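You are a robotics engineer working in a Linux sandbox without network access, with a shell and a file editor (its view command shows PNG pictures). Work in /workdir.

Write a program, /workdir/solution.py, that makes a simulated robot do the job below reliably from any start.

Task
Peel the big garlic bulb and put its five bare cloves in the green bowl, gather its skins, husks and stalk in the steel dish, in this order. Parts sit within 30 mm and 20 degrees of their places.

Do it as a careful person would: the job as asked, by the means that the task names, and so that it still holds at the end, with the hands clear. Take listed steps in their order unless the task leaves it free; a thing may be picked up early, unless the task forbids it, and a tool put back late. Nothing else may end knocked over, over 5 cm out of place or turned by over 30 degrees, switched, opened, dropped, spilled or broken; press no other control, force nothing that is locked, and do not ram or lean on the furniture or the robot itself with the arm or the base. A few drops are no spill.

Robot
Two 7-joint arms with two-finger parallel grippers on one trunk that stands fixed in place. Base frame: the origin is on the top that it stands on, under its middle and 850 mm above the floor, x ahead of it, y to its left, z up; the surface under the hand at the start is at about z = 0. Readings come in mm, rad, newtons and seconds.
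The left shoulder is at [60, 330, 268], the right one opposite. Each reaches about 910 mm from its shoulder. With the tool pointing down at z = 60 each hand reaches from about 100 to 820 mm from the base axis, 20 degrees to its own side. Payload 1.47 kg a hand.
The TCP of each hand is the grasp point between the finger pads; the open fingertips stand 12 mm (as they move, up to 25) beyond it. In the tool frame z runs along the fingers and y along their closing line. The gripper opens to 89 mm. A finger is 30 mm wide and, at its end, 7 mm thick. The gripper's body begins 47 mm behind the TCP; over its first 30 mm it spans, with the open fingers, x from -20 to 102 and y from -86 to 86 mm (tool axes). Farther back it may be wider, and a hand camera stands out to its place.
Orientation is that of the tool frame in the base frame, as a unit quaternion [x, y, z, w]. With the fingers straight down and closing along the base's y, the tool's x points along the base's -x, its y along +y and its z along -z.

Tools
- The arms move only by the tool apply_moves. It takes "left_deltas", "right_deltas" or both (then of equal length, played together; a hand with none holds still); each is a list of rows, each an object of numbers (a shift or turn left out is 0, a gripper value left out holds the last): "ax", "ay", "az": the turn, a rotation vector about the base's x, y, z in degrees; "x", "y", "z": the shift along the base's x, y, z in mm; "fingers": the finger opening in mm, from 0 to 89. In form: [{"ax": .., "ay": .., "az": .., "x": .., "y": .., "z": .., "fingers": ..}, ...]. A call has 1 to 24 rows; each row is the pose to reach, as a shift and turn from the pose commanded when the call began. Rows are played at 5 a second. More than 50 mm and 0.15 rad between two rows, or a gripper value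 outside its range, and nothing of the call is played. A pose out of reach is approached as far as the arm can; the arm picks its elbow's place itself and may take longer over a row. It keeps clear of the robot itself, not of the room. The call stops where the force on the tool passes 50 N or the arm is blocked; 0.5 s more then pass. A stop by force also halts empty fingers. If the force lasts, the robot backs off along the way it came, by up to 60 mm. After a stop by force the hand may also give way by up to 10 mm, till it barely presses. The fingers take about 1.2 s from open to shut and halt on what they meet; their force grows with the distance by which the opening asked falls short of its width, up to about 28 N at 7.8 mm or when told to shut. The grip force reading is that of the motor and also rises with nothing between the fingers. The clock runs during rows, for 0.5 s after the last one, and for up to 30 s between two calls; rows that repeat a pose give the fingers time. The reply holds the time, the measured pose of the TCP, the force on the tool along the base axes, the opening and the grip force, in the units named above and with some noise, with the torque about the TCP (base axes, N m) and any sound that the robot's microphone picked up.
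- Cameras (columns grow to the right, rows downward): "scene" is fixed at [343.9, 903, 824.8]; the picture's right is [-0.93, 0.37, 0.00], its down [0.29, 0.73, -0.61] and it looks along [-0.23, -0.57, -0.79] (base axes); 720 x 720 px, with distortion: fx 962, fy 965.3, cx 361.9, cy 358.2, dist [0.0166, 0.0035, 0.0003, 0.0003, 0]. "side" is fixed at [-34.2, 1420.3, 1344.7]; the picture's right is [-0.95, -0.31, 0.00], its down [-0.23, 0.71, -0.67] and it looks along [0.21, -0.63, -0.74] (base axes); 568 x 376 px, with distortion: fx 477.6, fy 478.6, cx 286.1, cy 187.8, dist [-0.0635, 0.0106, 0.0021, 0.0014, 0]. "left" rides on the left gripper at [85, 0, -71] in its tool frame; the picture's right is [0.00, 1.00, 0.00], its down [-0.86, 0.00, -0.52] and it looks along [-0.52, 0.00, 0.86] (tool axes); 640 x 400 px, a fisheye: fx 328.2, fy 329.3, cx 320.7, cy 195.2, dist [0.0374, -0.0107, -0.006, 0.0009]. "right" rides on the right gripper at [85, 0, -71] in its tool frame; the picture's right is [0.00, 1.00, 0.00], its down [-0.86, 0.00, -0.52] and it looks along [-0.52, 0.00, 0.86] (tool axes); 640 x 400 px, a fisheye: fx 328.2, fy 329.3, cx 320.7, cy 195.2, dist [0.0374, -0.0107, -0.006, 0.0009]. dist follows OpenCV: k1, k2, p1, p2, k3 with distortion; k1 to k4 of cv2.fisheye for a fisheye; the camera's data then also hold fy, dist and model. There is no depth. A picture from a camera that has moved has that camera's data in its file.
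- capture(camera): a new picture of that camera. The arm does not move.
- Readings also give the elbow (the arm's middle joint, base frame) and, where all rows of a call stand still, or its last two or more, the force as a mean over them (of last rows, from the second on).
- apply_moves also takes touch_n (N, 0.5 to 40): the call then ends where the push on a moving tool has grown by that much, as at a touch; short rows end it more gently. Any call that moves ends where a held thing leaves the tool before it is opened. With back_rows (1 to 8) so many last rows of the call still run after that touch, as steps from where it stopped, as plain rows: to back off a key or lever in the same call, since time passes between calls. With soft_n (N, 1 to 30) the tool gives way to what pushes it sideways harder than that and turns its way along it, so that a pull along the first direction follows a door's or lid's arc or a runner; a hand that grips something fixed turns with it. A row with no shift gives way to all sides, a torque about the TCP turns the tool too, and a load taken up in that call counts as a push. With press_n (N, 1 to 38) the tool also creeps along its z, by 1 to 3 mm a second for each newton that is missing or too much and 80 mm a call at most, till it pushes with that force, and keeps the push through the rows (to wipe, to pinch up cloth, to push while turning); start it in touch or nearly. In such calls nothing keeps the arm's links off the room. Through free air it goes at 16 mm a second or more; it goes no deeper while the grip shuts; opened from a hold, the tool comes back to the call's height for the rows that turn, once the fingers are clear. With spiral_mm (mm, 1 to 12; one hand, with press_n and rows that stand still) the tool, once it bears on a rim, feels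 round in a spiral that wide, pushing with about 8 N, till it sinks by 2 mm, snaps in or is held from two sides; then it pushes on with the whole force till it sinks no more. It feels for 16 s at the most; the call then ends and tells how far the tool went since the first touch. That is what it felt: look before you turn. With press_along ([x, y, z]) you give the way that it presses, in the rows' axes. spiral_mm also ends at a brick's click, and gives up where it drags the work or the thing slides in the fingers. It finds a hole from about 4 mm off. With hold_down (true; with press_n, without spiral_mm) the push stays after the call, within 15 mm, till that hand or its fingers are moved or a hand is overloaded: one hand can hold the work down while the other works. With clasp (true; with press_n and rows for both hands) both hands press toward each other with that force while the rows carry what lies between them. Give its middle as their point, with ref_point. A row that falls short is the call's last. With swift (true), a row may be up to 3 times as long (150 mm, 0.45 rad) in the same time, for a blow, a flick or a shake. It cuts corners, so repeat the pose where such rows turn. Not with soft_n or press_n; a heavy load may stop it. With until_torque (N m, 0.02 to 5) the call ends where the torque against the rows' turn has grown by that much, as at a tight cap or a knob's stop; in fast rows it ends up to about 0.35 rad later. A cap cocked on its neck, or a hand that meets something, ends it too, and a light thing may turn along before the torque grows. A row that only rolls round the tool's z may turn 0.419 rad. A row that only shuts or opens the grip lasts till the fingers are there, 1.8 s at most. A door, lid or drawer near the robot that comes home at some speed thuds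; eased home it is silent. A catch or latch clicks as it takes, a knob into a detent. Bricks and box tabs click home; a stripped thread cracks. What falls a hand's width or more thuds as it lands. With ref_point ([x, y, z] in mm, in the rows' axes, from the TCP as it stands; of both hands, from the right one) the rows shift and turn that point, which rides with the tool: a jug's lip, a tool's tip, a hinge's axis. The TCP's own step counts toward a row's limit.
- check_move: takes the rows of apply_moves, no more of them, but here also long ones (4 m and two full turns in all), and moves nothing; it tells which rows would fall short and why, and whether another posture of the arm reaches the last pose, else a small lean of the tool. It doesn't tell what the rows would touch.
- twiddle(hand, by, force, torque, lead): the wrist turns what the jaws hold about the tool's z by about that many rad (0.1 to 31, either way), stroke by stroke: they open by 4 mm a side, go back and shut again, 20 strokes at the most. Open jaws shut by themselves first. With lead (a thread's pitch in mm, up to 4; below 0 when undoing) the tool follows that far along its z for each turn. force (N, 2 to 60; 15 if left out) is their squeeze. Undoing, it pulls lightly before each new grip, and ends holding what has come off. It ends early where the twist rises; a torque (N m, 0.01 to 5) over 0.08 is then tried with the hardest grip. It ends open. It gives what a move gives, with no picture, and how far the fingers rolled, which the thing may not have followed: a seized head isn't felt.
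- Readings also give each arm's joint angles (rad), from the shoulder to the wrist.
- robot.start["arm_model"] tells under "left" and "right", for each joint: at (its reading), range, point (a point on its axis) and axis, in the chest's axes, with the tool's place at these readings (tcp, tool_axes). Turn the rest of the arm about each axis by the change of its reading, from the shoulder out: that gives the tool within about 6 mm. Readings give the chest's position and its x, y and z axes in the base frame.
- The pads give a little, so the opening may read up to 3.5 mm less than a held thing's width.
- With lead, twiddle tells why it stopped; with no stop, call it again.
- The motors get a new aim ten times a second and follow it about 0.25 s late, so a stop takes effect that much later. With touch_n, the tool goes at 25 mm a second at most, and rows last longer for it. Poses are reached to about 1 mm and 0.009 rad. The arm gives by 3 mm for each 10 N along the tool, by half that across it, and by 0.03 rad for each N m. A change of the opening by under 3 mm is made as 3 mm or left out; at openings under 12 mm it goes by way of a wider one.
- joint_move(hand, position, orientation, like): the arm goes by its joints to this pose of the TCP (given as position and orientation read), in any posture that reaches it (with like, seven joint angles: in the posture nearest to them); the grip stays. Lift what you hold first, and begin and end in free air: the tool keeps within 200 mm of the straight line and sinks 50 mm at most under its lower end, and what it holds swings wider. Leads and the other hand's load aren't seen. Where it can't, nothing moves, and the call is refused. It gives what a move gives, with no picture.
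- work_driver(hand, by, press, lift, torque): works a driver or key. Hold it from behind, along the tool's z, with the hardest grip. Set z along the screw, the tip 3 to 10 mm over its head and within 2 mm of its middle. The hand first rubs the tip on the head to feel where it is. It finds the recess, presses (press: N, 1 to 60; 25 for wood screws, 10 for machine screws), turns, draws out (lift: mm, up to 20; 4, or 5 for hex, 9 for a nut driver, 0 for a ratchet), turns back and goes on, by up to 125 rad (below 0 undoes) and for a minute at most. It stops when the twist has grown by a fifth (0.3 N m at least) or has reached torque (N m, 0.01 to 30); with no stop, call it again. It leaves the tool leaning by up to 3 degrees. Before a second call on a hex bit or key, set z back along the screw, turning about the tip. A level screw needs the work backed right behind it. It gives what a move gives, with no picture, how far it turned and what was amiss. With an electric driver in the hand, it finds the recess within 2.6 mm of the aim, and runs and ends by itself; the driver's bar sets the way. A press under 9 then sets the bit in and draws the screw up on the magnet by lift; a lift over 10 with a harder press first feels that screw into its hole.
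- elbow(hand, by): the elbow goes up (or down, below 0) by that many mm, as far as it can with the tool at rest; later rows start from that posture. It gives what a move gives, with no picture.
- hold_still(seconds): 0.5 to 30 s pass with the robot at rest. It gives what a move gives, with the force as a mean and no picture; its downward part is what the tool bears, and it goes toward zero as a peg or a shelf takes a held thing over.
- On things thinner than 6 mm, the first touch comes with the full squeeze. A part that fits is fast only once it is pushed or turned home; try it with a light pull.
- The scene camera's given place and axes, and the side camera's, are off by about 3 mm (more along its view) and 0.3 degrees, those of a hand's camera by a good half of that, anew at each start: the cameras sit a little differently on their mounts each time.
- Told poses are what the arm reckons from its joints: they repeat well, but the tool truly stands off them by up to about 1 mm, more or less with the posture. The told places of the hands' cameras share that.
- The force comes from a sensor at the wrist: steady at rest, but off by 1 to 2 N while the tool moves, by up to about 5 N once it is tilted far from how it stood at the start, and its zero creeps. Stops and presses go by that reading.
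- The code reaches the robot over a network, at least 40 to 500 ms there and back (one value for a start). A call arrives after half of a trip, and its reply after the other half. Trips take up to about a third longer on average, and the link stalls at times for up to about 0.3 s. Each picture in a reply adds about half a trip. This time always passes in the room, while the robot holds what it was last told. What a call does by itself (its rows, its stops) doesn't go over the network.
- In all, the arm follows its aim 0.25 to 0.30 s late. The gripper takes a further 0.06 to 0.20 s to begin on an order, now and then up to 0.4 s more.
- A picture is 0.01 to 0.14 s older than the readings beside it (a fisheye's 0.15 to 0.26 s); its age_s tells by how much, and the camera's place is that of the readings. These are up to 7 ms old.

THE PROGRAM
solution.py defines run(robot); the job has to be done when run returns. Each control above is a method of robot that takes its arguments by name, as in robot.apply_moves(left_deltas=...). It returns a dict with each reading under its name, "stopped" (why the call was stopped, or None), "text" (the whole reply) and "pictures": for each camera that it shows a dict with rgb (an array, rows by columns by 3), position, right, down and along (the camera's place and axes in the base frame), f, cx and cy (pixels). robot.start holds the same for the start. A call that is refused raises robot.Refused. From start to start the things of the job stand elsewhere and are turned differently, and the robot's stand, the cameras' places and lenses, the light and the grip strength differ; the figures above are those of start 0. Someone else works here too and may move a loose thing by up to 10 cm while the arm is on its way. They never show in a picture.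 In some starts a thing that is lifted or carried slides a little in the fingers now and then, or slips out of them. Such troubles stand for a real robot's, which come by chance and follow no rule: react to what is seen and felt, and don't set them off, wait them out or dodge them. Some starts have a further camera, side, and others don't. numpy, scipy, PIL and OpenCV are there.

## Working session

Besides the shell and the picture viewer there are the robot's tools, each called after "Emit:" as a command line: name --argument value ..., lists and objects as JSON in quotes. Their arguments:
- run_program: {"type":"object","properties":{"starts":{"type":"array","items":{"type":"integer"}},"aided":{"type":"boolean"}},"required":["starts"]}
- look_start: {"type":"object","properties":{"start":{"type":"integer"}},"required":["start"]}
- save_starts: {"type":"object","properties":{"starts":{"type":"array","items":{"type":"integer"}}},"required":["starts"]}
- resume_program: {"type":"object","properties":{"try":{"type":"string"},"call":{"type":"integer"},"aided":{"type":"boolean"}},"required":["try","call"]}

Start 0 reads:
clock: 0.0
left_position: [450.7, 485.4, 272.9]
left_orientation: [0.0, 1.0, 0.0, 0.0]
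left_contact_force: [0.0, 0.0, 0.0]
left_moment: [0.0, 0.0, 0.0]
left_finger_gap: 88.9
left_finger_force: 0.1
left_joint angles: [-0.572, -0.194, 0.178, 2.115, 0.037, 1.218, 2.731]
left_elbow: [60.0, 318.9, 564.9]
right_position: [455.0, 84.2, 282.3]
right_orientation: [0.0, 1.0, -0.001, 0.0]
right_contact_force: [0.0, 0.0, 0.0]
right_moment: [0.0, 0.0, 0.0]
right_finger_gap: 88.9
right_finger_force: 0.0
right_joint angles: [0.735, 0.335, 0.093, 1.454, -0.031, 1.354, -2.313]
right_elbow: [165.2, -229.0, 528.1]
chest position: [-0.1, -0.2, 268.1]
chest axes: [[1.0, 0.0, 0.0], [0.0, 1.0, 0.0], [0.0, 0.0, 1.0]]
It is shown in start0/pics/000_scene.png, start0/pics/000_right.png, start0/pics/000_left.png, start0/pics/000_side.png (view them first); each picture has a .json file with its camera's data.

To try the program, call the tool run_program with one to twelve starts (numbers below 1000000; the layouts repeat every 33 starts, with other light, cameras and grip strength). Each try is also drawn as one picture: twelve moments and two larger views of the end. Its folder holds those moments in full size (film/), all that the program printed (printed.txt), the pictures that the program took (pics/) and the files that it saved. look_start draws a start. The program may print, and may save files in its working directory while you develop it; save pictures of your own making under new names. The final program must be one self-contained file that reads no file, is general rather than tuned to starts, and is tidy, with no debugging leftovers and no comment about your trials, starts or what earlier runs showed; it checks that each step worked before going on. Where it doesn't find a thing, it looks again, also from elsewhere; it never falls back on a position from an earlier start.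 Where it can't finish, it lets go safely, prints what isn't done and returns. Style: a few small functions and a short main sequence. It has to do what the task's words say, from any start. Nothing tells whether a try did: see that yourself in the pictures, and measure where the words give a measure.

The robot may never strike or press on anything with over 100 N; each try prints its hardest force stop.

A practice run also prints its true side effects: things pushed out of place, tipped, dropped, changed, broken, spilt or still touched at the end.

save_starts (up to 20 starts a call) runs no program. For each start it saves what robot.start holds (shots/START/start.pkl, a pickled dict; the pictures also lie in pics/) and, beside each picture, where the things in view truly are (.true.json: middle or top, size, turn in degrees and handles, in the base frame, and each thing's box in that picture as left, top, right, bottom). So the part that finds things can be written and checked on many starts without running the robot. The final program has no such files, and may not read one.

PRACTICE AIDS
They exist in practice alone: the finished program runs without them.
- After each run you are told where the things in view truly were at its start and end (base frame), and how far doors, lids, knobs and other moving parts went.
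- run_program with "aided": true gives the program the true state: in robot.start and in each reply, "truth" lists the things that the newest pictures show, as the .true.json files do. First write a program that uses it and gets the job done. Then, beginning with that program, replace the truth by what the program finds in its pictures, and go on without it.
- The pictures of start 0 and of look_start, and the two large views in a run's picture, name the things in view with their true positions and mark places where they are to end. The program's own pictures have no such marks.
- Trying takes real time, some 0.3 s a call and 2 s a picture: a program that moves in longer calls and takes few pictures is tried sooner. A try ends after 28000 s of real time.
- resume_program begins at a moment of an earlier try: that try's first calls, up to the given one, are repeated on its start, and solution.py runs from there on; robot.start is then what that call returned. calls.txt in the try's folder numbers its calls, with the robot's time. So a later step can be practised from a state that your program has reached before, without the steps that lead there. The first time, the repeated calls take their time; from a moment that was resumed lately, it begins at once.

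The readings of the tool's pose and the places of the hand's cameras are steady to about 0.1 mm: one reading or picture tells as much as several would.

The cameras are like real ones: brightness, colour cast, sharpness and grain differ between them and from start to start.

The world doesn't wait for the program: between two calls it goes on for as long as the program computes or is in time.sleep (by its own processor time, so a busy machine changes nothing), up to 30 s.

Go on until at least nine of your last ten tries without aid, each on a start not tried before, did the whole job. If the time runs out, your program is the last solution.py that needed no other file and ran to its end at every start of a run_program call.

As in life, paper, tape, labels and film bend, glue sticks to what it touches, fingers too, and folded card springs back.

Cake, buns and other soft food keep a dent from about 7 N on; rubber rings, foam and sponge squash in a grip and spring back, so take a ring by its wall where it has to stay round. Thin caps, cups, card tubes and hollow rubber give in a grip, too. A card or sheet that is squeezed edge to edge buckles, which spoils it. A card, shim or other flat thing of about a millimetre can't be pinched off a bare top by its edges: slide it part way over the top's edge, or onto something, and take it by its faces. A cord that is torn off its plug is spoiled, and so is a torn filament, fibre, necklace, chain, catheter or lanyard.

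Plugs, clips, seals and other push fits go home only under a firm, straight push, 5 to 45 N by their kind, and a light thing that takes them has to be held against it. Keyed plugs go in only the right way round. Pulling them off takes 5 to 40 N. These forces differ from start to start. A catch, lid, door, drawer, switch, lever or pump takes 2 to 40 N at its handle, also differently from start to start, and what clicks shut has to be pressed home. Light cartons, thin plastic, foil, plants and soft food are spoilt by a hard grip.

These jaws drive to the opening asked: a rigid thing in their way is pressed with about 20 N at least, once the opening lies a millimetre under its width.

```bash
cd /workdir; ls -laR . | head -50; for f in start0/pics/*.json; do echo $f; cat $f; echo; done; nproc; free -g; python3 -V; pip list 2>/dev/null
```

```text
.:
total 16
drwxr-xr-x  4 agent agent 4096 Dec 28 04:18 .
drwxr-xr-x 22 root  root  4096 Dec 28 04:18 ..
drwxr-xr-x  2 agent agent 4096 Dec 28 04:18 pics
drwxr-xr-x  3 agent agent 4096 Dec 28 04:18 start0

./pics:
total 8
drwxr-xr-x 2 agent agent 4096 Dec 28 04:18 .
drwxr-xr-x 4 agent agent 4096 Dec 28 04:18 ..

./start0:
total 12
drwxr-xr-x 3 agent agent 4096 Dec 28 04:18 .
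drwxr-xr-x 4 agent agent 4096 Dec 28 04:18 ..
drwxr-xr-x 2 agent agent 4096 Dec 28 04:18 pics

./start0/pics:
total 1504
drwxr-xr-x 2 agent agent   4096 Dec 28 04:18 .
drwxr-xr-x 3 agent agent   4096 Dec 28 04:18 ..
-rw-r--r-- 1 agent agent    269 Jan  1  1970 000_left.json
-rw-r--r-- 1 agent agent 299719 Jan  1  1970 000_left.png
-rw-r--r-- 1 agent agent    268 Jan  1  1970 000_right.json
-rw-r--r-- 1 agent agent 240815 Jan  1  1970 000_right.png
-rw-r--r-- 1 agent agent    272 Jan  1  1970 000_scene.json
-rw-r--r-- 1 agent agent 664537 Jan  1  1970 000_scene.png
-rw-r--r-- 1 agent agent    276 Jan  1  1970 000_side.json
-rw-r--r-- 1 agent agent 301246 Jan  1  1970 000_side.png
start0/pics/000_left.json
{"position": [365.6, 484.5, 343.3], "right": [-0.0011, 1.0, -0.0002], "down": [0.8558, 0.0011, 0.5173], "along": [0.5173, 0.0003, -0.8558], "f": 328.2, "cx": 320.7, "cy": 195.2, "fy": 329.3, "dist": [0.0374, -0.0107, -0.006, 0.0009], "model": "fisheye", "age_s": 0.215}
start0/pics/000_right.json
{"position": [369.8, 83.8, 352.6], "right": [-0.0015, 1.0, -0.0021], "down": [0.8562, 0.0024, 0.5165], "along": [0.5165, -0.001, -0.8562], "f": 328.2, "cx": 320.7, "cy": 195.2, "fy": 329.3, "dist": [0.0374, -0.0107, -0.006, 0.0009], "model": "fisheye", "age_s": 0.204}
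start0/pics/000_scene.json
{"position": [343.9, 903.0, 824.8], "right": [-0.9295, 0.3689, 0.0], "down": [0.2915, 0.7345, -0.6129], "along": [-0.2261, -0.5697, -0.7902], "f": 962.0, "cx": 361.9, "cy": 358.2, "fy": 965.3, "dist": [0.0166, 0.0035, 0.0003, 0.0003, 0], "model": "radial", "age_s": 0.061}
start0/pics/000_side.json
{"position": [-34.2, 1420.3, 1344.7], "right": [-0.9496, -0.3133, 0.0], "down": [-0.2333, 0.7069, -0.6677], "along": [0.2092, -0.6341, -0.7444], "f": 477.6, "cx": 286.1, "cy": 187.8, "fy": 478.6, "dist": [-0.0635, 0.0106, 0.0021, 0.0014, 0], "model": "radial", "age_s": 0.112}
2
               total        used        free      shared  buff/cache   available
Mem:               3           0           3           0           0           3
Swap:              0           0           0
Python 3.13.15
```

View /workdir/start0/pics/000_scene.png

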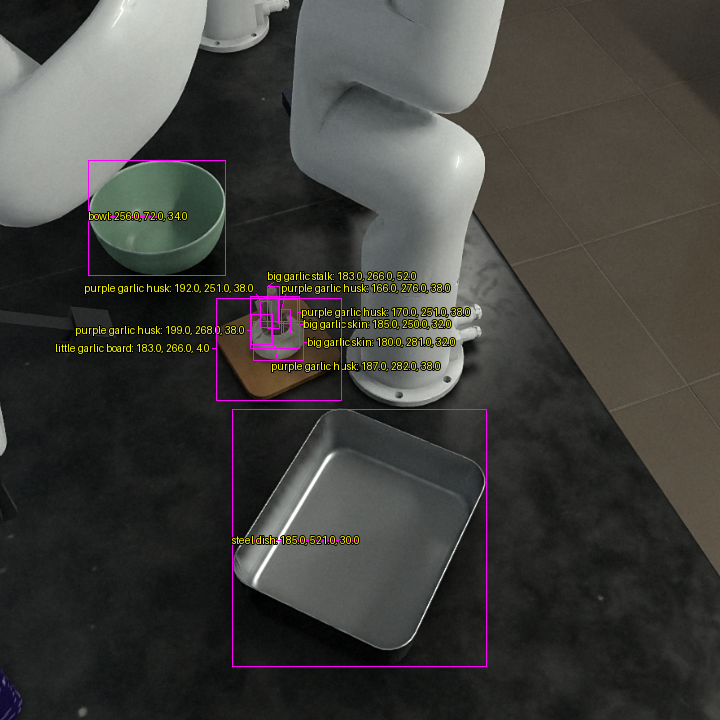

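View /workdir/start0/pics/000_right.png

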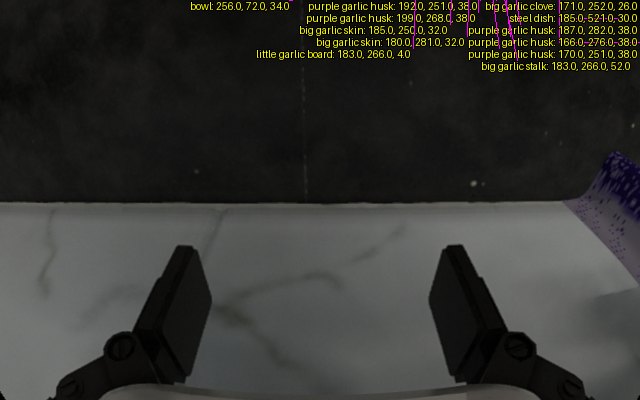

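View /workdir/start0/pics/000_left.png

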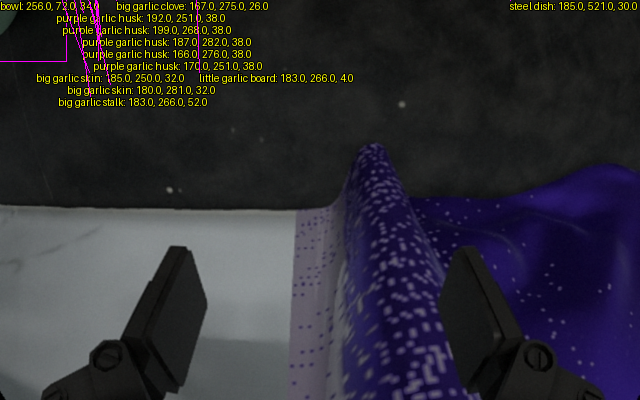

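View /workdir/start0/pics/000_side.png

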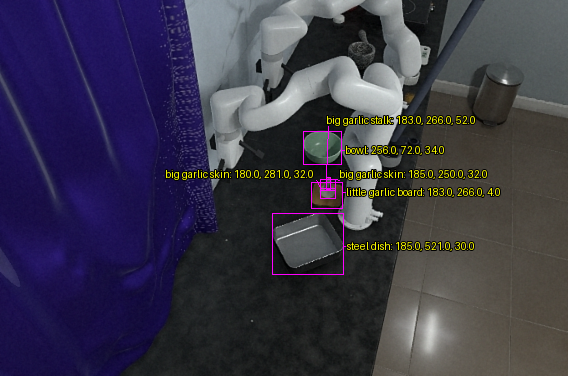

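Emit:
save_starts --starts '[0,1,2,3,4,5,6,7,8,9,10,11]'

```text
shots/0: start.pkl, pics/000_scene.true.json, pics/000_right.true.json, pics/000_left.true.json, pics/000_side.true.json
shots/1: start.pkl, pics/000_scene.true.json, pics/000_right.true.json, pics/000_left.true.json, pics/000_side.true.json
shots/2: start.pkl, pics/000_scene.true.json, pics/000_right.true.json, pics/000_left.true.json, pics/000_side.true.json
shots/3: start.pkl, pics/000_scene.true.json, pics/000_right.true.json, pics/000_left.true.json, pics/000_side.true.json
shots/4: start.pkl, pics/000_scene.true.json, pics/000_right.true.json, pics/000_left.true.json, pics/000_side.true.json
shots/5: start.pkl, pics/000_scene.true.json, pics/000_right.true.json, pics/000_left.true.json, pics/000_side.true.json
shots/6: start.pkl, pics/000_scene.true.json, pics/000_right.true.json, pics/000_left.true.json, pics/000_side.true.json
shots/7: start.pkl, pics/000_scene.true.json, pics/000_right.true.json, pics/000_left.true.json, pics/000_side.true.json
shots/8: start.pkl, pics/000_scene.true.json, pics/000_right.true.json, pics/000_left.true.json, pics/000_side.true.json
shots/9: start.pkl, pics/000_scene.true.json, pics/000_right.true.json, pics/000_left.true.json, pics/000_side.true.json
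shots/10: start.pkl, pics/000_scene.true.json, pics/000_right.true.json, pics/000_left.true.json, pics/000_side.true.json
shots/11: start.pkl, pics/000_scene.true.json, pics/000_right.true.json, pics/000_left.true.json, pics/000_side.true.json
```

```bash
cd /workdir; ls shots/0/pics shots/1/pics; cat shots/0/pics/000_scene.true.json; echo; python3 -c "
import pickle,numpy as np
s=pickle.load(open('shots/0/start.pkl','rb'))
for k,v in s.items():
    if k=='pictures':
        for c,p in v.items(): print(c,{a:(b if a!='rgb' else b.shape) for a,b in p.items()})
    else: print(k,':',v)
"; python3 -c "import numpy,scipy,cv2,PIL;print(numpy.__version__,scipy.__version__,cv2.__version__,PIL.__version__)"; python3 -c "import matplotlib"; python3 -c "import torch"; python3 -c "import sklearn"; which gcc g++ cc
```

```text
shots/0/pics:
000_left.json
000_left.png
000_left.true.json
000_right.json
000_right.png
000_right.true.json
000_scene.json
000_scene.png
000_scene.true.json
000_side.json
000_side.png
000_side.true.json

shots/1/pics:
000_left.json
000_left.png
000_left.true.json
000_right.json
000_right.png
000_right.true.json
000_scene.json
000_scene.png
000_scene.true.json
000_side.json
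000_side.png
000_side.true.json
{"time_s": 0.0, "things": [{"name": "bowl", "centre": [256.0, 72.0, 34.0], "size": [152.0, 150.0, 68.0], "yaw": -173.0, "tilt": 0, "foot_top_z": [0.0, 68.0], "box": [88, 160, 225, 275]}, {"name": "big garlic clove", "centre": [167.0, 275.0, 26.0], "size": [22.0, 23.0, 26.0], "yaw": -82.0, "tilt": 0, "foot_top_z": [13.0, 39.0]}, {"name": "big garlic clove", "centre": [171.0, 252.0, 26.0], "size": [22.0, 23.0, 26.0], "yaw": -82.0, "tilt": 0, "foot_top_z": [13.0, 39.0]}, {"name": "steel dish", "centre": [185.0, 521.0, 30.0], "size": [200.0, 170.0, 60.0], "yaw": -138.0, "tilt": 0, "foot_top_z": [0.0, 60.0], "box": [232, 409, 486, 666]}, {"name": "purple garlic husk", "centre": [192.0, 251.0, 38.0], "size": [22.0, 29.0, 52.0], "yaw": -82.0, "tilt": 0, "foot_top_z": [12.0, 64.0], "box": [260, 301, 271, 327]}, {"name": "purple garlic husk", "centre": [199.0, 268.0, 38.0], "size": [30.0, 20.0, 52.0], "yaw": -82.0, "tilt": 0, "foot_top_z": [12.0, 64.0], "box": [251, 314, 272, 344]}, {"name": "purple garlic husk", "centre": [187.0, 282.0, 38.0], "size": [22.0, 29.0, 52.0], "yaw": -82.0, "tilt": 0, "foot_top_z": [12.0, 64.0], "box": [271, 321, 283, 335]}, {"name": "purple garlic husk", "centre": [166.0, 276.0, 38.0], "size": [25.0, 25.0, 52.0], "yaw": -82.0, "tilt": 0, "foot_top_z": [12.0, 64.0], "box": [281, 309, 290, 333]}, {"name": "purple garlic husk", "centre": [170.0, 251.0, 38.0], "size": [25.0, 25.0, 52.0], "yaw": -82.0, "tilt": 0, "foot_top_z": [12.0, 64.0], "box": [278, 299, 297, 323]}, {"name": "big garlic skin", "centre": [185.0, 250.0, 32.0], "size": [31.0, 58.0, 44.0], "yaw": -82.0, "tilt": 0, "foot_top_z": [10.0, 54.0], "box": [250, 296, 299, 348]}, {"name": "big garlic skin", "centre": [180.0, 281.0, 32.0], "size": [31.0, 58.0, 44.0],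 "yaw": -82.0, "tilt": 0, "foot_top_z": [10.0, 54.0], "box": [253, 321, 303, 360]}, {"name": "big garlic stalk", "centre": [183.0, 266.0, 52.0], "size": [18.0, 18.0, 88.0], "yaw": -82.0, "tilt": 0, "foot_top_z": [8.0, 96.0], "box": [267, 286, 279, 328]}, {"name": "little garlic board", "centre": [183.0, 266.0, 4.0], "size": [110.0, 110.0, 8.0], "yaw": -82.0, "tilt": 0, "foot_top_z": [0.0, 8.0], "box": [216, 298, 341, 400]}]}
stopped : None
text : clock: 0.0
left_position: [450.7, 485.4, 272.9]
left_orientation: [0.0, 1.0, 0.0, 0.0]
left_contact_force: [0.0, 0.0, 0.0]
left_moment: [0.0, 0.0, 0.0]
left_finger_gap: 88.9
left_finger_force: 0.1
left_joint angles: [-0.572, -0.194, 0.178, 2.115, 0.037, 1.218, 2.731]
left_elbow: [60.0, 318.9, 564.9]
right_position: [455.0, 84.2, 282.3]
right_orientation: [0.0, 1.0, -0.001, 0.0]
right_contact_force: [0.0, 0.0, 0.0]
right_moment: [0.0, 0.0, 0.0]
right_finger_gap: 88.9
right_finger_force: 0.0
right_joint angles: [0.735, 0.335, 0.093, 1.454, -0.031, 1.354, -2.313]
right_elbow: [165.2, -229.0, 528.1]
chest position: [-0.1, -0.2, 268.1]
chest axes: [[1.0, 0.0, 0.0], [0.0, 1.0, 0.0], [0.0, 0.0, 1.0]]
clock : 0.0
left_position : [450.7, 485.4, 272.9]
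left_orientation : [0.0, 1.0, 0.0, 0.0]
left_contact_force : [0.0, 0.0, 0.0]
left_moment : [0.0, 0.0, 0.0]
left_finger_gap : 88.9
left_finger_force : 0.1
left_joint angles : [-0.572, -0.194, 0.178, 2.115, 0.037, 1.218, 2.731]
left_elbow : [60.0, 318.9, 564.9]
right_position : [455.0, 84.2, 282.3]
right_orientation : [0.0, 1.0, -0.001, 0.0]
right_contact_force : [0.0, 0.0, 0.0]
right_moment : [0.0, 0.0, 0.0]
right_finger_gap : 88.9
right_finger_force : 0.0
right_joint angles : [0.735, 0.335, 0.093, 1.454, -0.031, 1.354, -2.313]
right_elbow : [165.2, -229.0, 528.1]
chest position : [-0.1, -0.2, 268.1]
chest axes : [[1.0, 0.0, 0.0], [0.0, 1.0, 0.0], [0.0, 0.0, 1.0]]
scene {'position': array([343.9, 903. , 824.8]), 'right': array([-0.9295,  0.3689,  0.    ]), 'down': array([ 0.2915,  0.7345, -0.6129]), 'along': array([-0.2261, -0.5697, -0.7902]), 'f': 962.0, 'cx': 361.9, 'cy': 358.2, 'fy': 965.3, 'dist': array([0.0166, 0.0035, 0.0003, 0.0003, 0.    ]), 'model': 'radial', 'age_s': 0.061, 'rgb': (720, 720, 3)}
right {'position': array([369.8,  83.8, 352.6]), 'right': array([-0.0015,  1.    , -0.0021]), 'down': array([0.8562, 0.0024, 0.5165]), 'along': array([ 0.5165, -0.001 , -0.8562]), 'f': 328.2, 'cx': 320.7, 'cy': 195.2, 'fy': 329.3, 'dist': array([ 0.0374, -0.0107, -0.006 ,  0.0009]), 'model': 'fisheye', 'age_s': 0.204, 'rgb': (400, 640, 3)}
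left {'position': array([365.6, 484.5, 343.3]), 'right': array([-1.1e-03,  1.0e+00, -2.0e-04]), 'down': array([0.8558, 0.0011, 0.5173]), 'along': array([ 5.173e-01,  3.000e-04, -8.558e-01]), 'f': 328.2, 'cx': 320.7, 'cy': 195.2, 'fy': 329.3, 'dist': array([ 0.0374, -0.0107, -0.006 ,  0.0009]), 'model': 'fisheye', 'age_s': 0.215, 'rgb': (400, 640, 3)}
side {'position': array([ -34.2, 1420.3, 1344.7]), 'right': array([-0.9496, -0.3133,  0.    ]), 'down': array([-0.2333,  0.7069, -0.6677]), 'along': array([ 0.2092, -0.6341, -0.7444]), 'f': 477.6, 'cx': 286.1, 'cy': 187.8, 'fy': 478.6, 'dist': array([-0.0635,  0.0106,  0.0021,  0.0014,  0.    ]), 'model': 'radial', 'age_s': 0.112, 'rgb': (376, 568, 3)}
arm_model : {'left': {'at': [-0.57229, -0.19391, 0.17837, 2.11482, 0.0363, 1.21754, 2.73161], 'range': [[-3.05433, 3.05433], [-2.02458, 2.05949], [-3.05433, 3.05433], [-0.05236, 3.15905], [-3.05433, 3.05433], [-1.65806, 3.10669], [-3.05433, 3.05433]], 'point': [[60.0, 330.0, 0.0], [60.0, 330.0, 0.0], [12.5, 299.4, 287.5], [60.2, 319.0, 297.5], [380.7, 455.1, 251.8], [380.7, 455.1, 251.8], [450.4, 485.4, 154.9]], 'axis': [[0.0, 0.0, -1.0], [-0.5415, 0.8407, 0.0], [0.1621, 0.1044, -0.9812], [-0.3866, 0.9216, 0.0342], [-0.8607, -0.3738, 0.3455], [-0.3983, 0.9172, 0.0001], [-0.0004, -0.0003, 1.0]], 'slides': [False, False, False, False, False, False, False], 'tcp': [450.5, 485.5, 5.1], 'tool_axes': [[-1.0, 0.0002, -0.0004], [0.0002, 1.0, 0.0003], [0.0004, 0.0003, -1.0]]}, 'right': {'at': [0.73548, 0.33528, 0.0918, 1.45438, -0.03142, 1.3549, -2.31291], 'range': [[-3.05433, 3.05433], [-2.02458, 2.05949], [-3.05433, 3.05433], [-0.05236, 3.15905], [-3.05433, 3.05433], [-1.65806, 3.10669], [-3.05433, 3.05433]], 'point': [[60.0, -330.0, 0.0], [60.0, -330.0, 0.0], [131.5, -265.3, 276.7],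 [164.9, -228.6, 259.5], [403.9, 28.7, 261.3], [403.9, 28.7, 261.3], [455.1, 84.6, 164.2]], 'axis': [[0.0, 0.0, 1.0], [-0.671, 0.7415, 0.0], [0.244, 0.2208, 0.9443], [-0.7324, 0.6802, 0.0302], [0.6597, 0.7199, -0.2157], [-0.7374, 0.6755, -0.0005], [-0.0006, -0.0015, -1.0]], 'slides': [False, False, False, False, False, False, False], 'tcp': [455.0, 84.3, 14.4], 'tool_axes': [[-1.0, -0.0005, 0.0006], [-0.0005, 1.0, -0.0015], [-0.0006, -0.0015, -1.0]]}}
2.3.5 1.16.1 4.12.0 12.3.0Traceback (most recent call last):
  File "<string>", line 1, in <module>
    import matplotlib
ModuleNotFoundError: No module named 'matplotlib'
Traceback (most recent call last):
  File "<string>", line 1, in <module>
    import torch
ModuleNotFoundError: No module named 'torch'
Traceback (most recent call last):
  File "<string>", line 1, in <module>
    import sklearn
ModuleNotFoundError: No module named 'sklearn'
which: no gcc in (/usr/local/sbin:/usr/local/bin:/usr/sbin:/usr/bin:/sbin:/bin)
which: no g++ in (/usr/local/sbin:/usr/local/bin:/usr/sbin:/usr/bin:/sbin:/bin)
which: no cc in (/usr/local/sbin:/usr/local/bin:/usr/sbin:/usr/bin:/sbin:/bin)
```

```bash
cd /workdir; mkdir -p dev out; cat > dev/ls_starts.py <<'E'
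import pickle,numpy as np,json,glob,sys
from PIL import Image
ims=[];crops=[]
ids=[int(a) for a in sys.argv[1:]]
for i in ids:
    s=pickle.load(open(f'shots/{i}/start.pkl','rb'))
    t=json.load(open(f'shots/{i}/pics/000_scene.true.json'))['things']
    print('---',i,list(s['pictures']),s['left_position'],s['right_position'],s['chest position'],s['arm_model']['left']['point'][0],s['arm_model']['right']['point'][0], s['pictures']['scene']['position'], s['pictures']['scene']['rgb'].shape,s['pictures']['scene']['f'])
    for x in t:
        if x['name'] in('bowl','steel dish','little garlic board','big garlic stalk') or 'garlic' not in x['name']: print('   ',x['name'],x['centre'],x['size'],x['yaw'])
    im=Image.fromarray(s['pictures']['scene']['rgb'])
    ims.append(im.resize((480,480)))
    b=[x for x in t if x['name']=='little garlic board' and 'box' in x]
    if b:
        b=b[0]['box'];cx=(b[0]+b[2])//2;cy=(b[1]+b[3])//2-15
        crops.append(im.crop((cx-60,cy-60,cx+60,cy+60)).resize((480,480),Image.BICUBIC))
    else: crops.append(Image.new('RGB',(480,480)))
for name,L in(('a',ims),('b',crops)):
    W=Image.new('RGB',(480*4,480*((len(L)+3)//4)))
    for k,im in enumerate(L):W.paste(im,(480*(k%4),480*(k//4)))
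    W.save(f'out/{name}.png')
E
python3 dev/ls_starts.py 0 1 2 3 4 5 6 7 8 9 10 11
```

```text
--- 0 ['scene', 'right', 'left', 'side'] [450.7, 485.4, 272.9] [455.0, 84.2, 282.3] [-0.1, -0.2, 268.1] [60.0, 330.0, 0.0] [60.0, -330.0, 0.0] [343.9 903.  824.8] (720, 720, 3) 962.0
    bowl [256.0, 72.0, 34.0] [152.0, 150.0, 68.0] -173.0
    steel dish [185.0, 521.0, 30.0] [200.0, 170.0, 60.0] -138.0
    big garlic stalk [183.0, 266.0, 52.0] [18.0, 18.0, 88.0] -82.0
    little garlic board [183.0, 266.0, 4.0] [110.0, 110.0, 8.0] -82.0
--- 1 ['scene', 'right', 'left', 'side'] [462.5, -11.2, 335.0] [371.3, -522.6, 317.1] [-0.1, 0.0, 268.0] [60.0, 330.0, 0.0] [60.0, -330.0, 0.0] [ 342.2 -917.8  650.8] (720, 720, 3) 962.0
    bowl [272.0, -340.0, 34.0] [152.0, 150.0, 68.0] -83.0
    steel dish [206.0, 88.0, 30.0] [200.0, 170.0, 60.0] -23.0
    big garlic stalk [202.0, -166.0, 52.0] [18.0, 18.0, 88.0] -101.0
    little garlic board [202.0, -166.0, 4.0] [110.0, 110.0, 8.0] -101.0
--- 2 ['scene', 'right', 'left', 'side'] [491.1, -1.2, 350.0] [665.1, -330.1, 216.2] [-0.1, -0.1, 268.1] [60.0, 330.0, 0.0] [60.0, -330.0, 0.0] [677.9 601.1 781.5] (720, 720, 3) 962.0
    bowl [65.0, 171.0, 34.0] [152.0, 150.0, 68.0] -107.0
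    steel dish [239.0, -269.0, 30.0] [200.0, 170.0, 60.0] 11.0
    big garlic stalk [144.0, -60.0, 52.0] [18.0, 18.0, 88.0] 57.0
--- 3 ['scene', 'right', 'left', 'side'] [386.1, -65.3, 320.1] [436.4, -484.5, 363.9] [-0.0, 0.1, 268.1] [60.0, 330.0, 0.0] [60.0, -330.0, 0.0] [ 415.4 -911.5 1151.2] (720, 720, 3) 962.0
    bowl [384.0, -285.0, 34.0] [152.0, 150.0, 68.0] 54.0
    steel dish [191.0, 60.0, 30.0] [200.0, 170.0, 60.0] -42.0
    big garlic stalk [198.0, -204.0, 52.0] [18.0, 18.0, 88.0] -78.0
    little garlic board [198.0, -204.0, 4.0] [110.0, 110.0, 8.0] -78.0
--- 4 ['scene', 'right', 'left', 'side'] [450.0, 199.4, 314.0] [373.6, -120.0, 360.6] [0.1, 0.0, 268.0] [60.0, 330.0, 0.0] [60.0, -330.0, 0.0] [ 609.3 -494.2  760.5] (720, 720, 3) 763.4
    bowl [265.0, 214.0, 34.0] [152.0, 150.0, 68.0] -145.0
    steel dish [251.0, -204.0, 30.0] [200.0, 170.0, 60.0] 128.0
    big garlic stalk [233.0, 13.0, 52.0] [18.0, 18.0, 88.0] 73.0
    little garlic board [233.0, 13.0, 4.0] [110.0, 110.0, 8.0] 73.0
--- 5 ['scene', 'right', 'left', 'side'] [461.9, -28.7, 345.8] [395.5, -460.2, 371.0] [0.1, 0.0, 268.0] [60.0, 330.0, 0.0] [60.0, -330.0, 0.0] [ 324.7 -733.7  811.4] (720, 720, 3) 962.0
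    bowl [394.0, -206.0, 34.0] [152.0, 150.0, 68.0] -1.0
    steel dish [238.0, 82.0, 30.0] [200.0, 170.0, 60.0] -112.0
    big garlic stalk [179.0, -113.0, 52.0] [18.0, 18.0, 88.0] -91.0
--- 6 ['scene', 'right', 'left', 'side'] [462.8, 29.1, 308.3] [424.3, -440.7, 266.3] [-0.0, 0.1, 268.0] [60.0, 330.0, 0.0] [60.0, -330.0, 0.0] [305.2 558.1 765.6] (720, 720, 3) 962.0
    bowl [447.0, -222.0, 34.0] [152.0, 150.0, 68.0] 137.0
    steel dish [199.0, 77.0, 30.0] [200.0, 170.0, 60.0] 130.0
    big garlic stalk [189.0, -136.0, 52.0] [18.0, 18.0, 88.0] -83.0
    little garlic board [189.0, -136.0, 4.0] [110.0, 110.0, 8.0] -83.0
--- 7 ['scene', 'right', 'left', 'side'] [382.1, 83.7, 288.7] [412.8, -209.1, 283.9] [-0.0, 0.2, 268.1] [60.0, 330.0, 0.0] [60.0, -330.0, 0.0] [154.2 746.7 688.9] (720, 720, 3) 787.1
    bowl [285.0, -271.0, 34.0] [152.0, 150.0, 68.0] 165.0
    steel dish [250.0, 228.0, 30.0] [200.0, 170.0, 60.0] 49.0
    big garlic stalk [157.0, -27.0, 52.0] [18.0, 18.0, 88.0] -76.0
    little garlic board [157.0, -27.0, 4.0] [110.0, 110.0, 8.0] -76.0
--- 8 ['scene', 'right', 'left', 'side'] [412.1, 450.1, 272.1] [386.5, 62.2, 346.1] [0.1, 0.0, 267.9] [60.0, 330.0, 0.0] [60.0, -330.0, 0.0] [271.  949.4 726.8] (720, 720, 3) 724.7
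    bowl [209.0, -46.0, 34.0] [152.0, 150.0, 68.0] 132.0
    steel dish [241.0, 502.0, 30.0] [200.0, 170.0, 60.0] -116.0
    big garlic stalk [200.0, 184.0, 52.0] [18.0, 18.0, 88.0] -95.0
    little garlic board [200.0, 184.0, 4.0] [110.0, 110.0, 8.0] -95.0
--- 9 ['scene', 'right', 'left', 'side'] [371.7, 122.9, 315.7] [403.9, -225.9, 274.7] [0.0, 0.0, 268.2] [60.0, 330.0, 0.0] [60.0, -330.0, 0.0] [-207.5 -415.2  784. ] (720, 720, 3) 700.5
    bowl [217.0, -211.0, 34.0] [152.0, 150.0, 68.0] -115.0
    steel dish [254.0, 211.0, 30.0] [200.0, 170.0, 60.0] 60.0
    big garlic stalk [229.0, -11.0, 52.0] [18.0, 18.0, 88.0] -78.0
    little garlic board [229.0, -11.0, 4.0] [110.0, 110.0, 8.0] -78.0
--- 10 ['scene', 'right', 'left', 'side'] [386.0, -67.6, 305.5] [347.9, -538.0, 368.4] [0.1, 0.0, 268.0] [60.0, 330.0, 0.0] [60.0, -330.0, 0.0] [-785.3 -392.8  931.4] (720, 720, 3) 922.3
    bowl [230.0, -452.0, 34.0] [152.0, 150.0, 68.0] 130.0
    steel dish [217.0, 84.0, 30.0] [200.0, 170.0, 60.0] -79.0
    big garlic stalk [218.0, -219.0, 52.0] [18.0, 18.0, 88.0] -121.0
    little garlic board [218.0, -219.0, 4.0] [110.0, 110.0, 8.0] -121.0
--- 11 ['scene', 'right', 'left', 'side'] [383.9, -76.3, 348.9] [365.1, -471.9, 359.9] [0.1, 0.1, 268.1] [60.0, 330.0, 0.0] [60.0, -330.0, 0.0] [303.3 474.5 811.7] (720, 720, 3) 962.0
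    bowl [252.0, -407.0, 34.0] [152.0, 150.0, 68.0] -21.0
    steel dish [213.0, 92.0, 30.0] [200.0, 170.0, 60.0] -99.0
    big garlic stalk [226.0, -128.0, 52.0] [18.0, 18.0, 88.0] -117.0
    little garlic board [226.0, -128.0, 4.0] [110.0, 110.0, 8.0] -117.0
```

View /workdir/out/a.png

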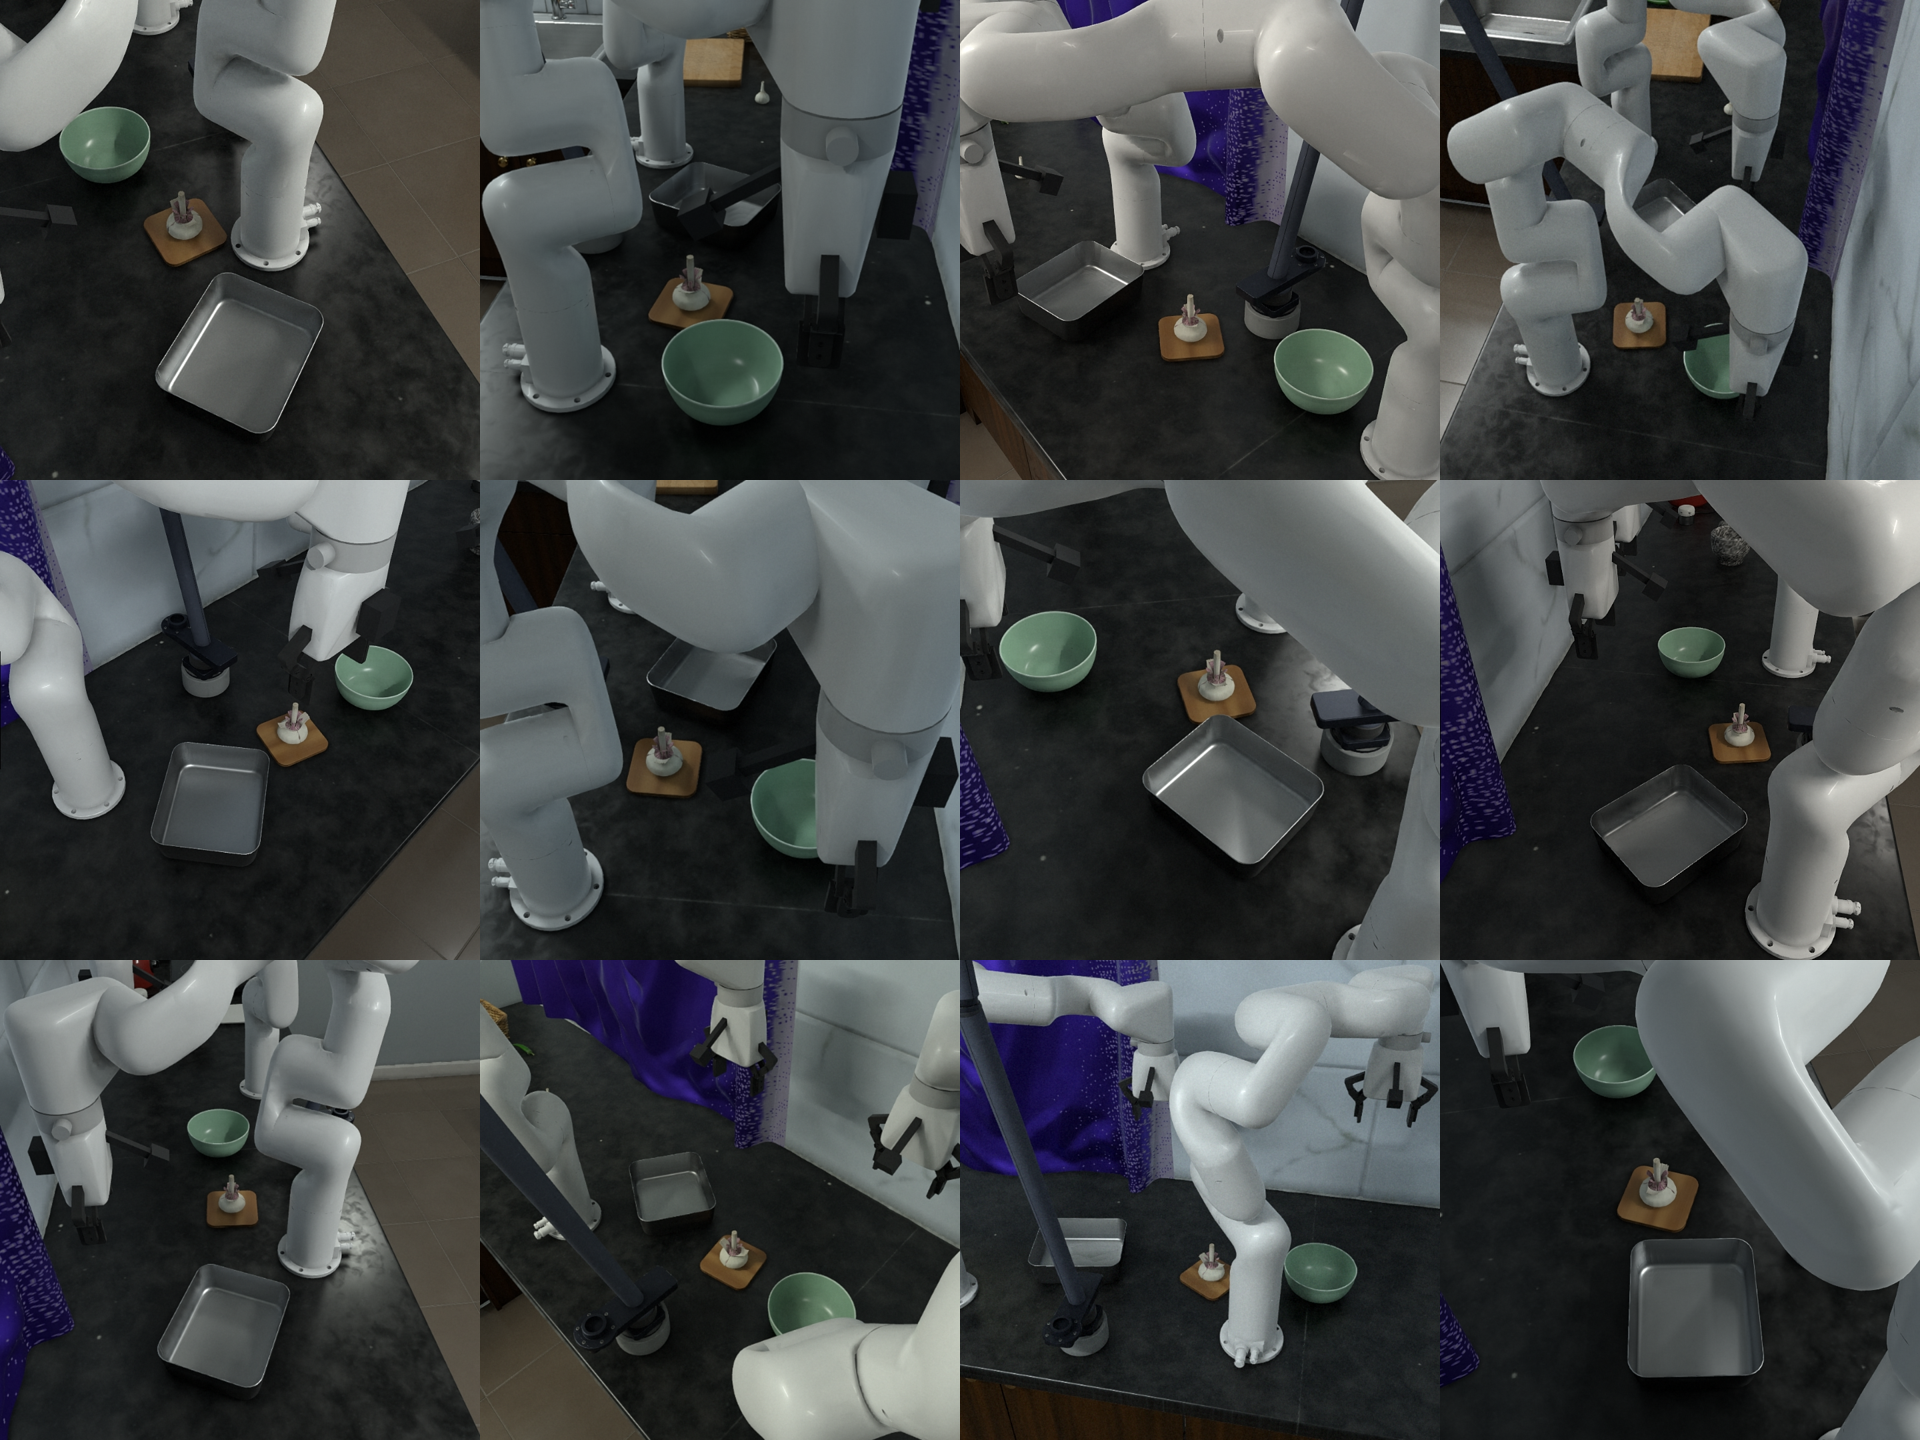

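View /workdir/out/b.png

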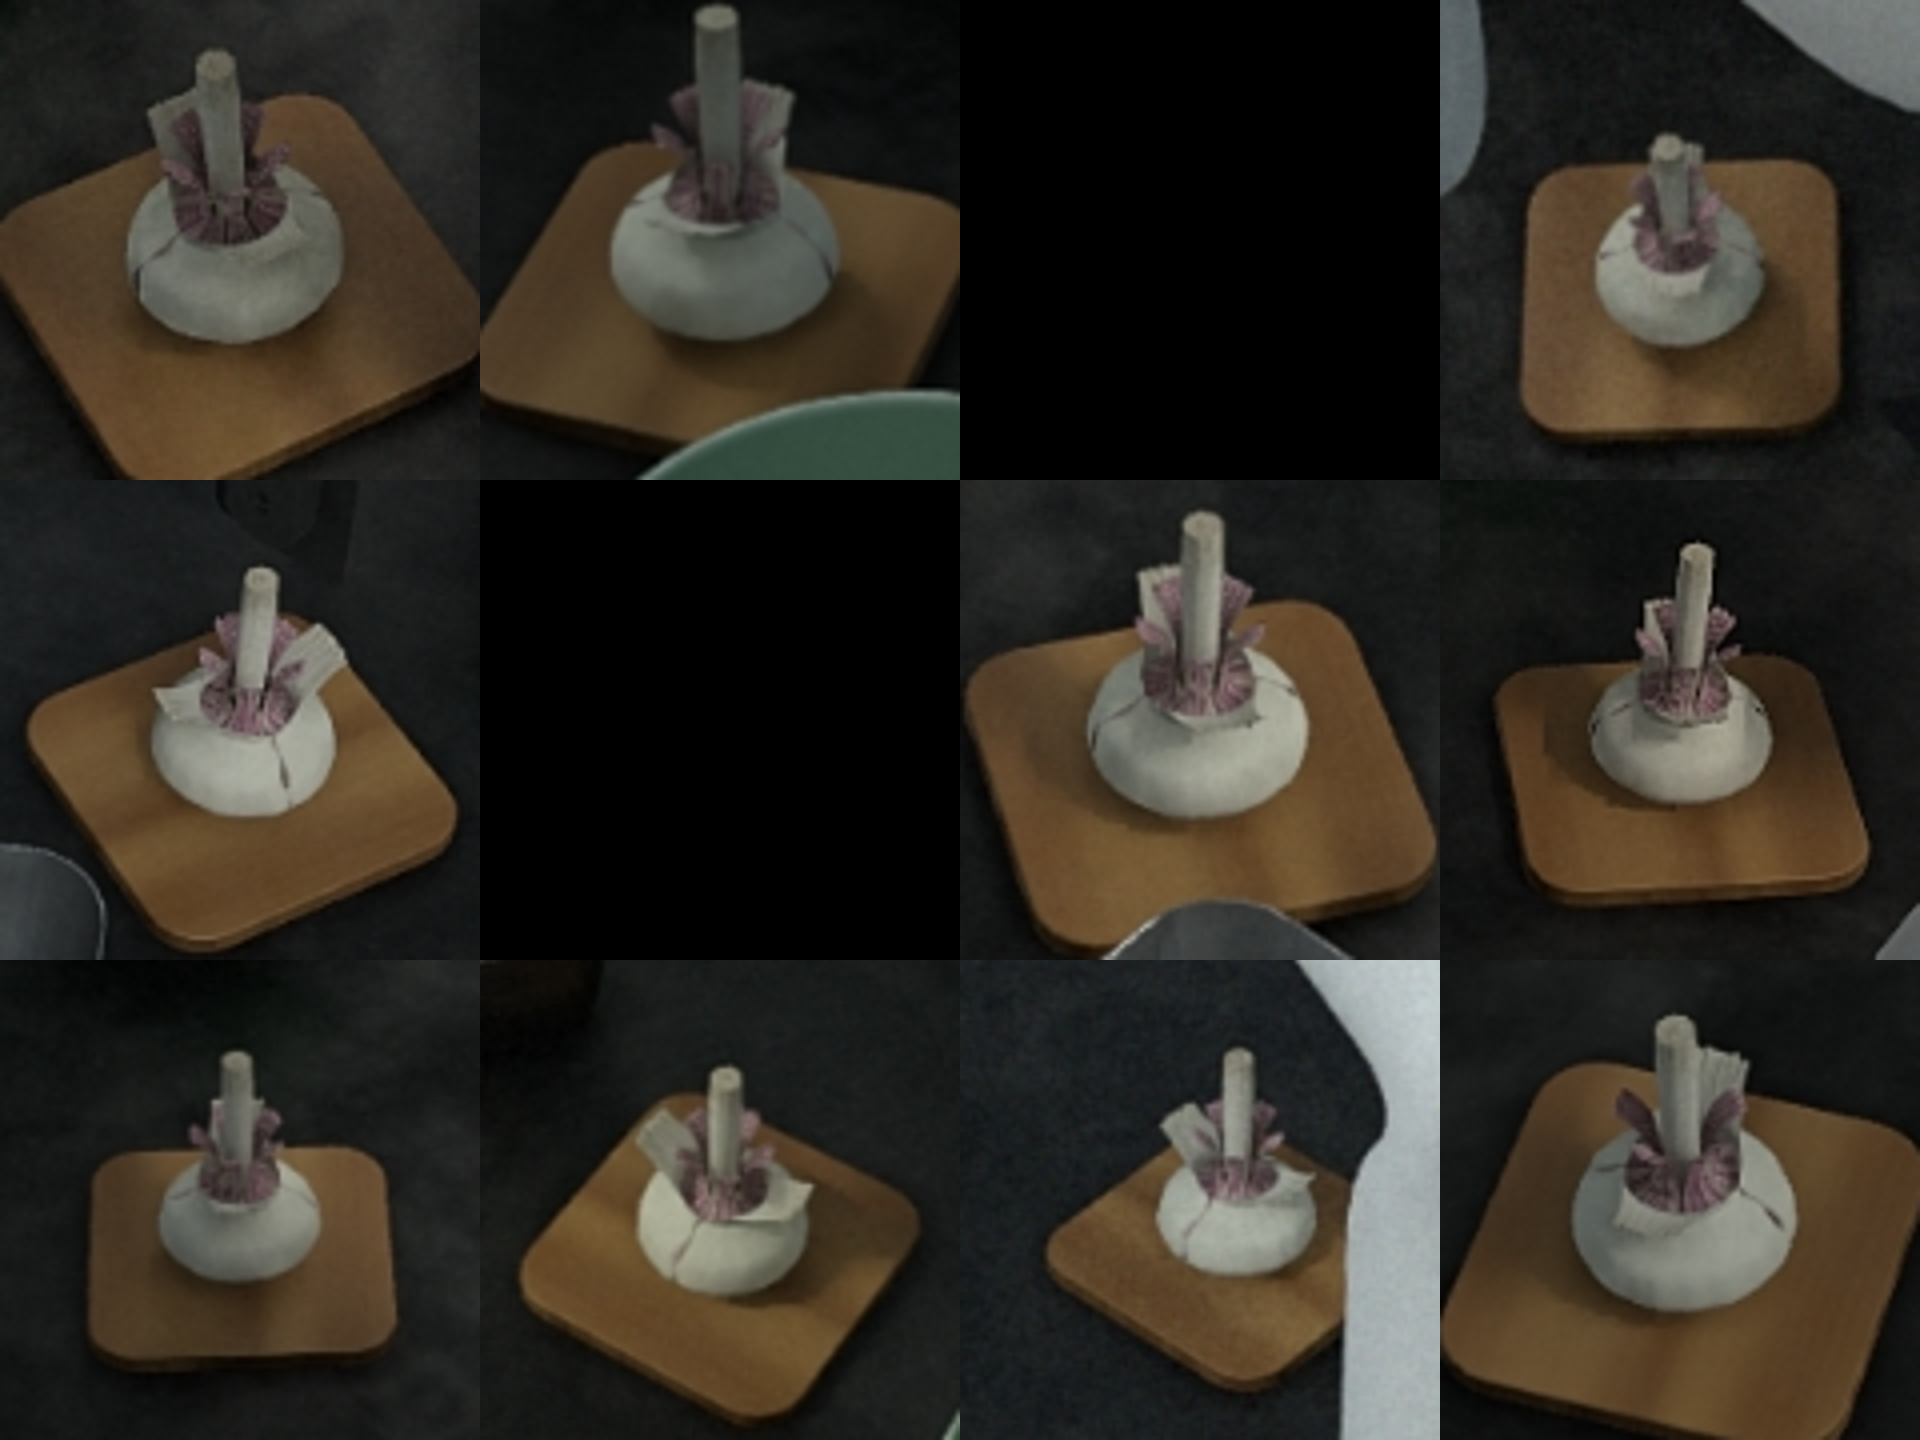

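Emit:
save_starts --starts '[12,13,14,15,16,17,18,19,20,21,22,23,24,25,26,27,28,29,30,31]'

```text
shots/12: start.pkl, pics/000_scene.true.json, pics/000_right.true.json, pics/000_left.true.json, pics/000_side.true.json
shots/13: start.pkl, pics/000_scene.true.json, pics/000_right.true.json, pics/000_left.true.json, pics/000_side.true.json
shots/14: start.pkl, pics/000_scene.true.json, pics/000_right.true.json, pics/000_left.true.json, pics/000_side.true.json
shots/15: start.pkl, pics/000_scene.true.json, pics/000_right.true.json, pics/000_left.true.json, pics/000_side.true.json
shots/16: start.pkl, pics/000_scene.true.json, pics/000_right.true.json, pics/000_left.true.json, pics/000_side.true.json
shots/17: start.pkl, pics/000_scene.true.json, pics/000_right.true.json, pics/000_left.true.json, pics/000_side.true.json
shots/18: start.pkl, pics/000_scene.true.json, pics/000_right.true.json, pics/000_left.true.json, pics/000_side.true.json
shots/19: start.pkl, pics/000_scene.true.json, pics/000_right.true.json, pics/000_left.true.json, pics/000_side.true.json
shots/20: start.pkl, pics/000_scene.true.json, pics/000_right.true.json, pics/000_left.true.json, pics/000_side.true.json
shots/21: start.pkl, pics/000_scene.true.json, pics/000_right.true.json, pics/000_left.true.json, pics/000_side.true.json
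shots/22: start.pkl, pics/000_scene.true.json, pics/000_right.true.json, pics/000_left.true.json, pics/000_side.true.json
shots/23: start.pkl, pics/000_scene.true.json, pics/000_right.true.json, pics/000_left.true.json, pics/000_side.true.json
shots/24: start.pkl, pics/000_scene.true.json, pics/000_right.true.json, pics/000_left.true.json, pics/000_side.true.json
shots/25: start.pkl, pics/000_scene.true.json, pics/000_right.true.json, pics/000_left.true.json, pics/000_side.true.json
shots/26: start.pkl, pics/000_scene.true.json, pics/000_right.true.json, pics/000_left.true.json, pics/000_side.true.json
shots/27: start.pkl, pics/000_scene.true.json, pics/000_right.true.json, pics/000_left.true.json, pics/000_side.true.json
shots/28: start.pkl, pics/000_scene.true.json, pics/000_right.true.json, pics/000_left.true.json, pics/000_side.true.json
shots/29: start.pkl, pics/000_scene.true.json, pics/000_right.true.json, pics/000_left.true.json, pics/000_side.true.json
shots/30: start.pkl, pics/000_scene.true.json, pics/000_right.true.json, pics/000_left.true.json, pics/000_side.true.json
shots/31: start.pkl, pics/000_scene.true.json, pics/000_right.true.json, pics/000_left.true.json, pics/000_side.true.json
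```

Emit:
save_starts --starts '[32,33,34,35,66,67]'

```text
shots/32: start.pkl, pics/000_scene.true.json, pics/000_right.true.json, pics/000_left.true.json, pics/000_side.true.json
shots/33: start.pkl, pics/000_scene.true.json, pics/000_right.true.json, pics/000_left.true.json, pics/000_side.true.json
shots/34: start.pkl, pics/000_scene.true.json, pics/000_right.true.json, pics/000_left.true.json, pics/000_side.true.json
shots/35: start.pkl, pics/000_scene.true.json, pics/000_right.true.json, pics/000_left.true.json, pics/000_side.true.json
shots/66: start.pkl, pics/000_scene.true.json, pics/000_right.true.json, pics/000_left.true.json, pics/000_side.true.json
shots/67: start.pkl, pics/000_scene.true.json, pics/000_right.true.json, pics/000_left.true.json, pics/000_side.true.json
```

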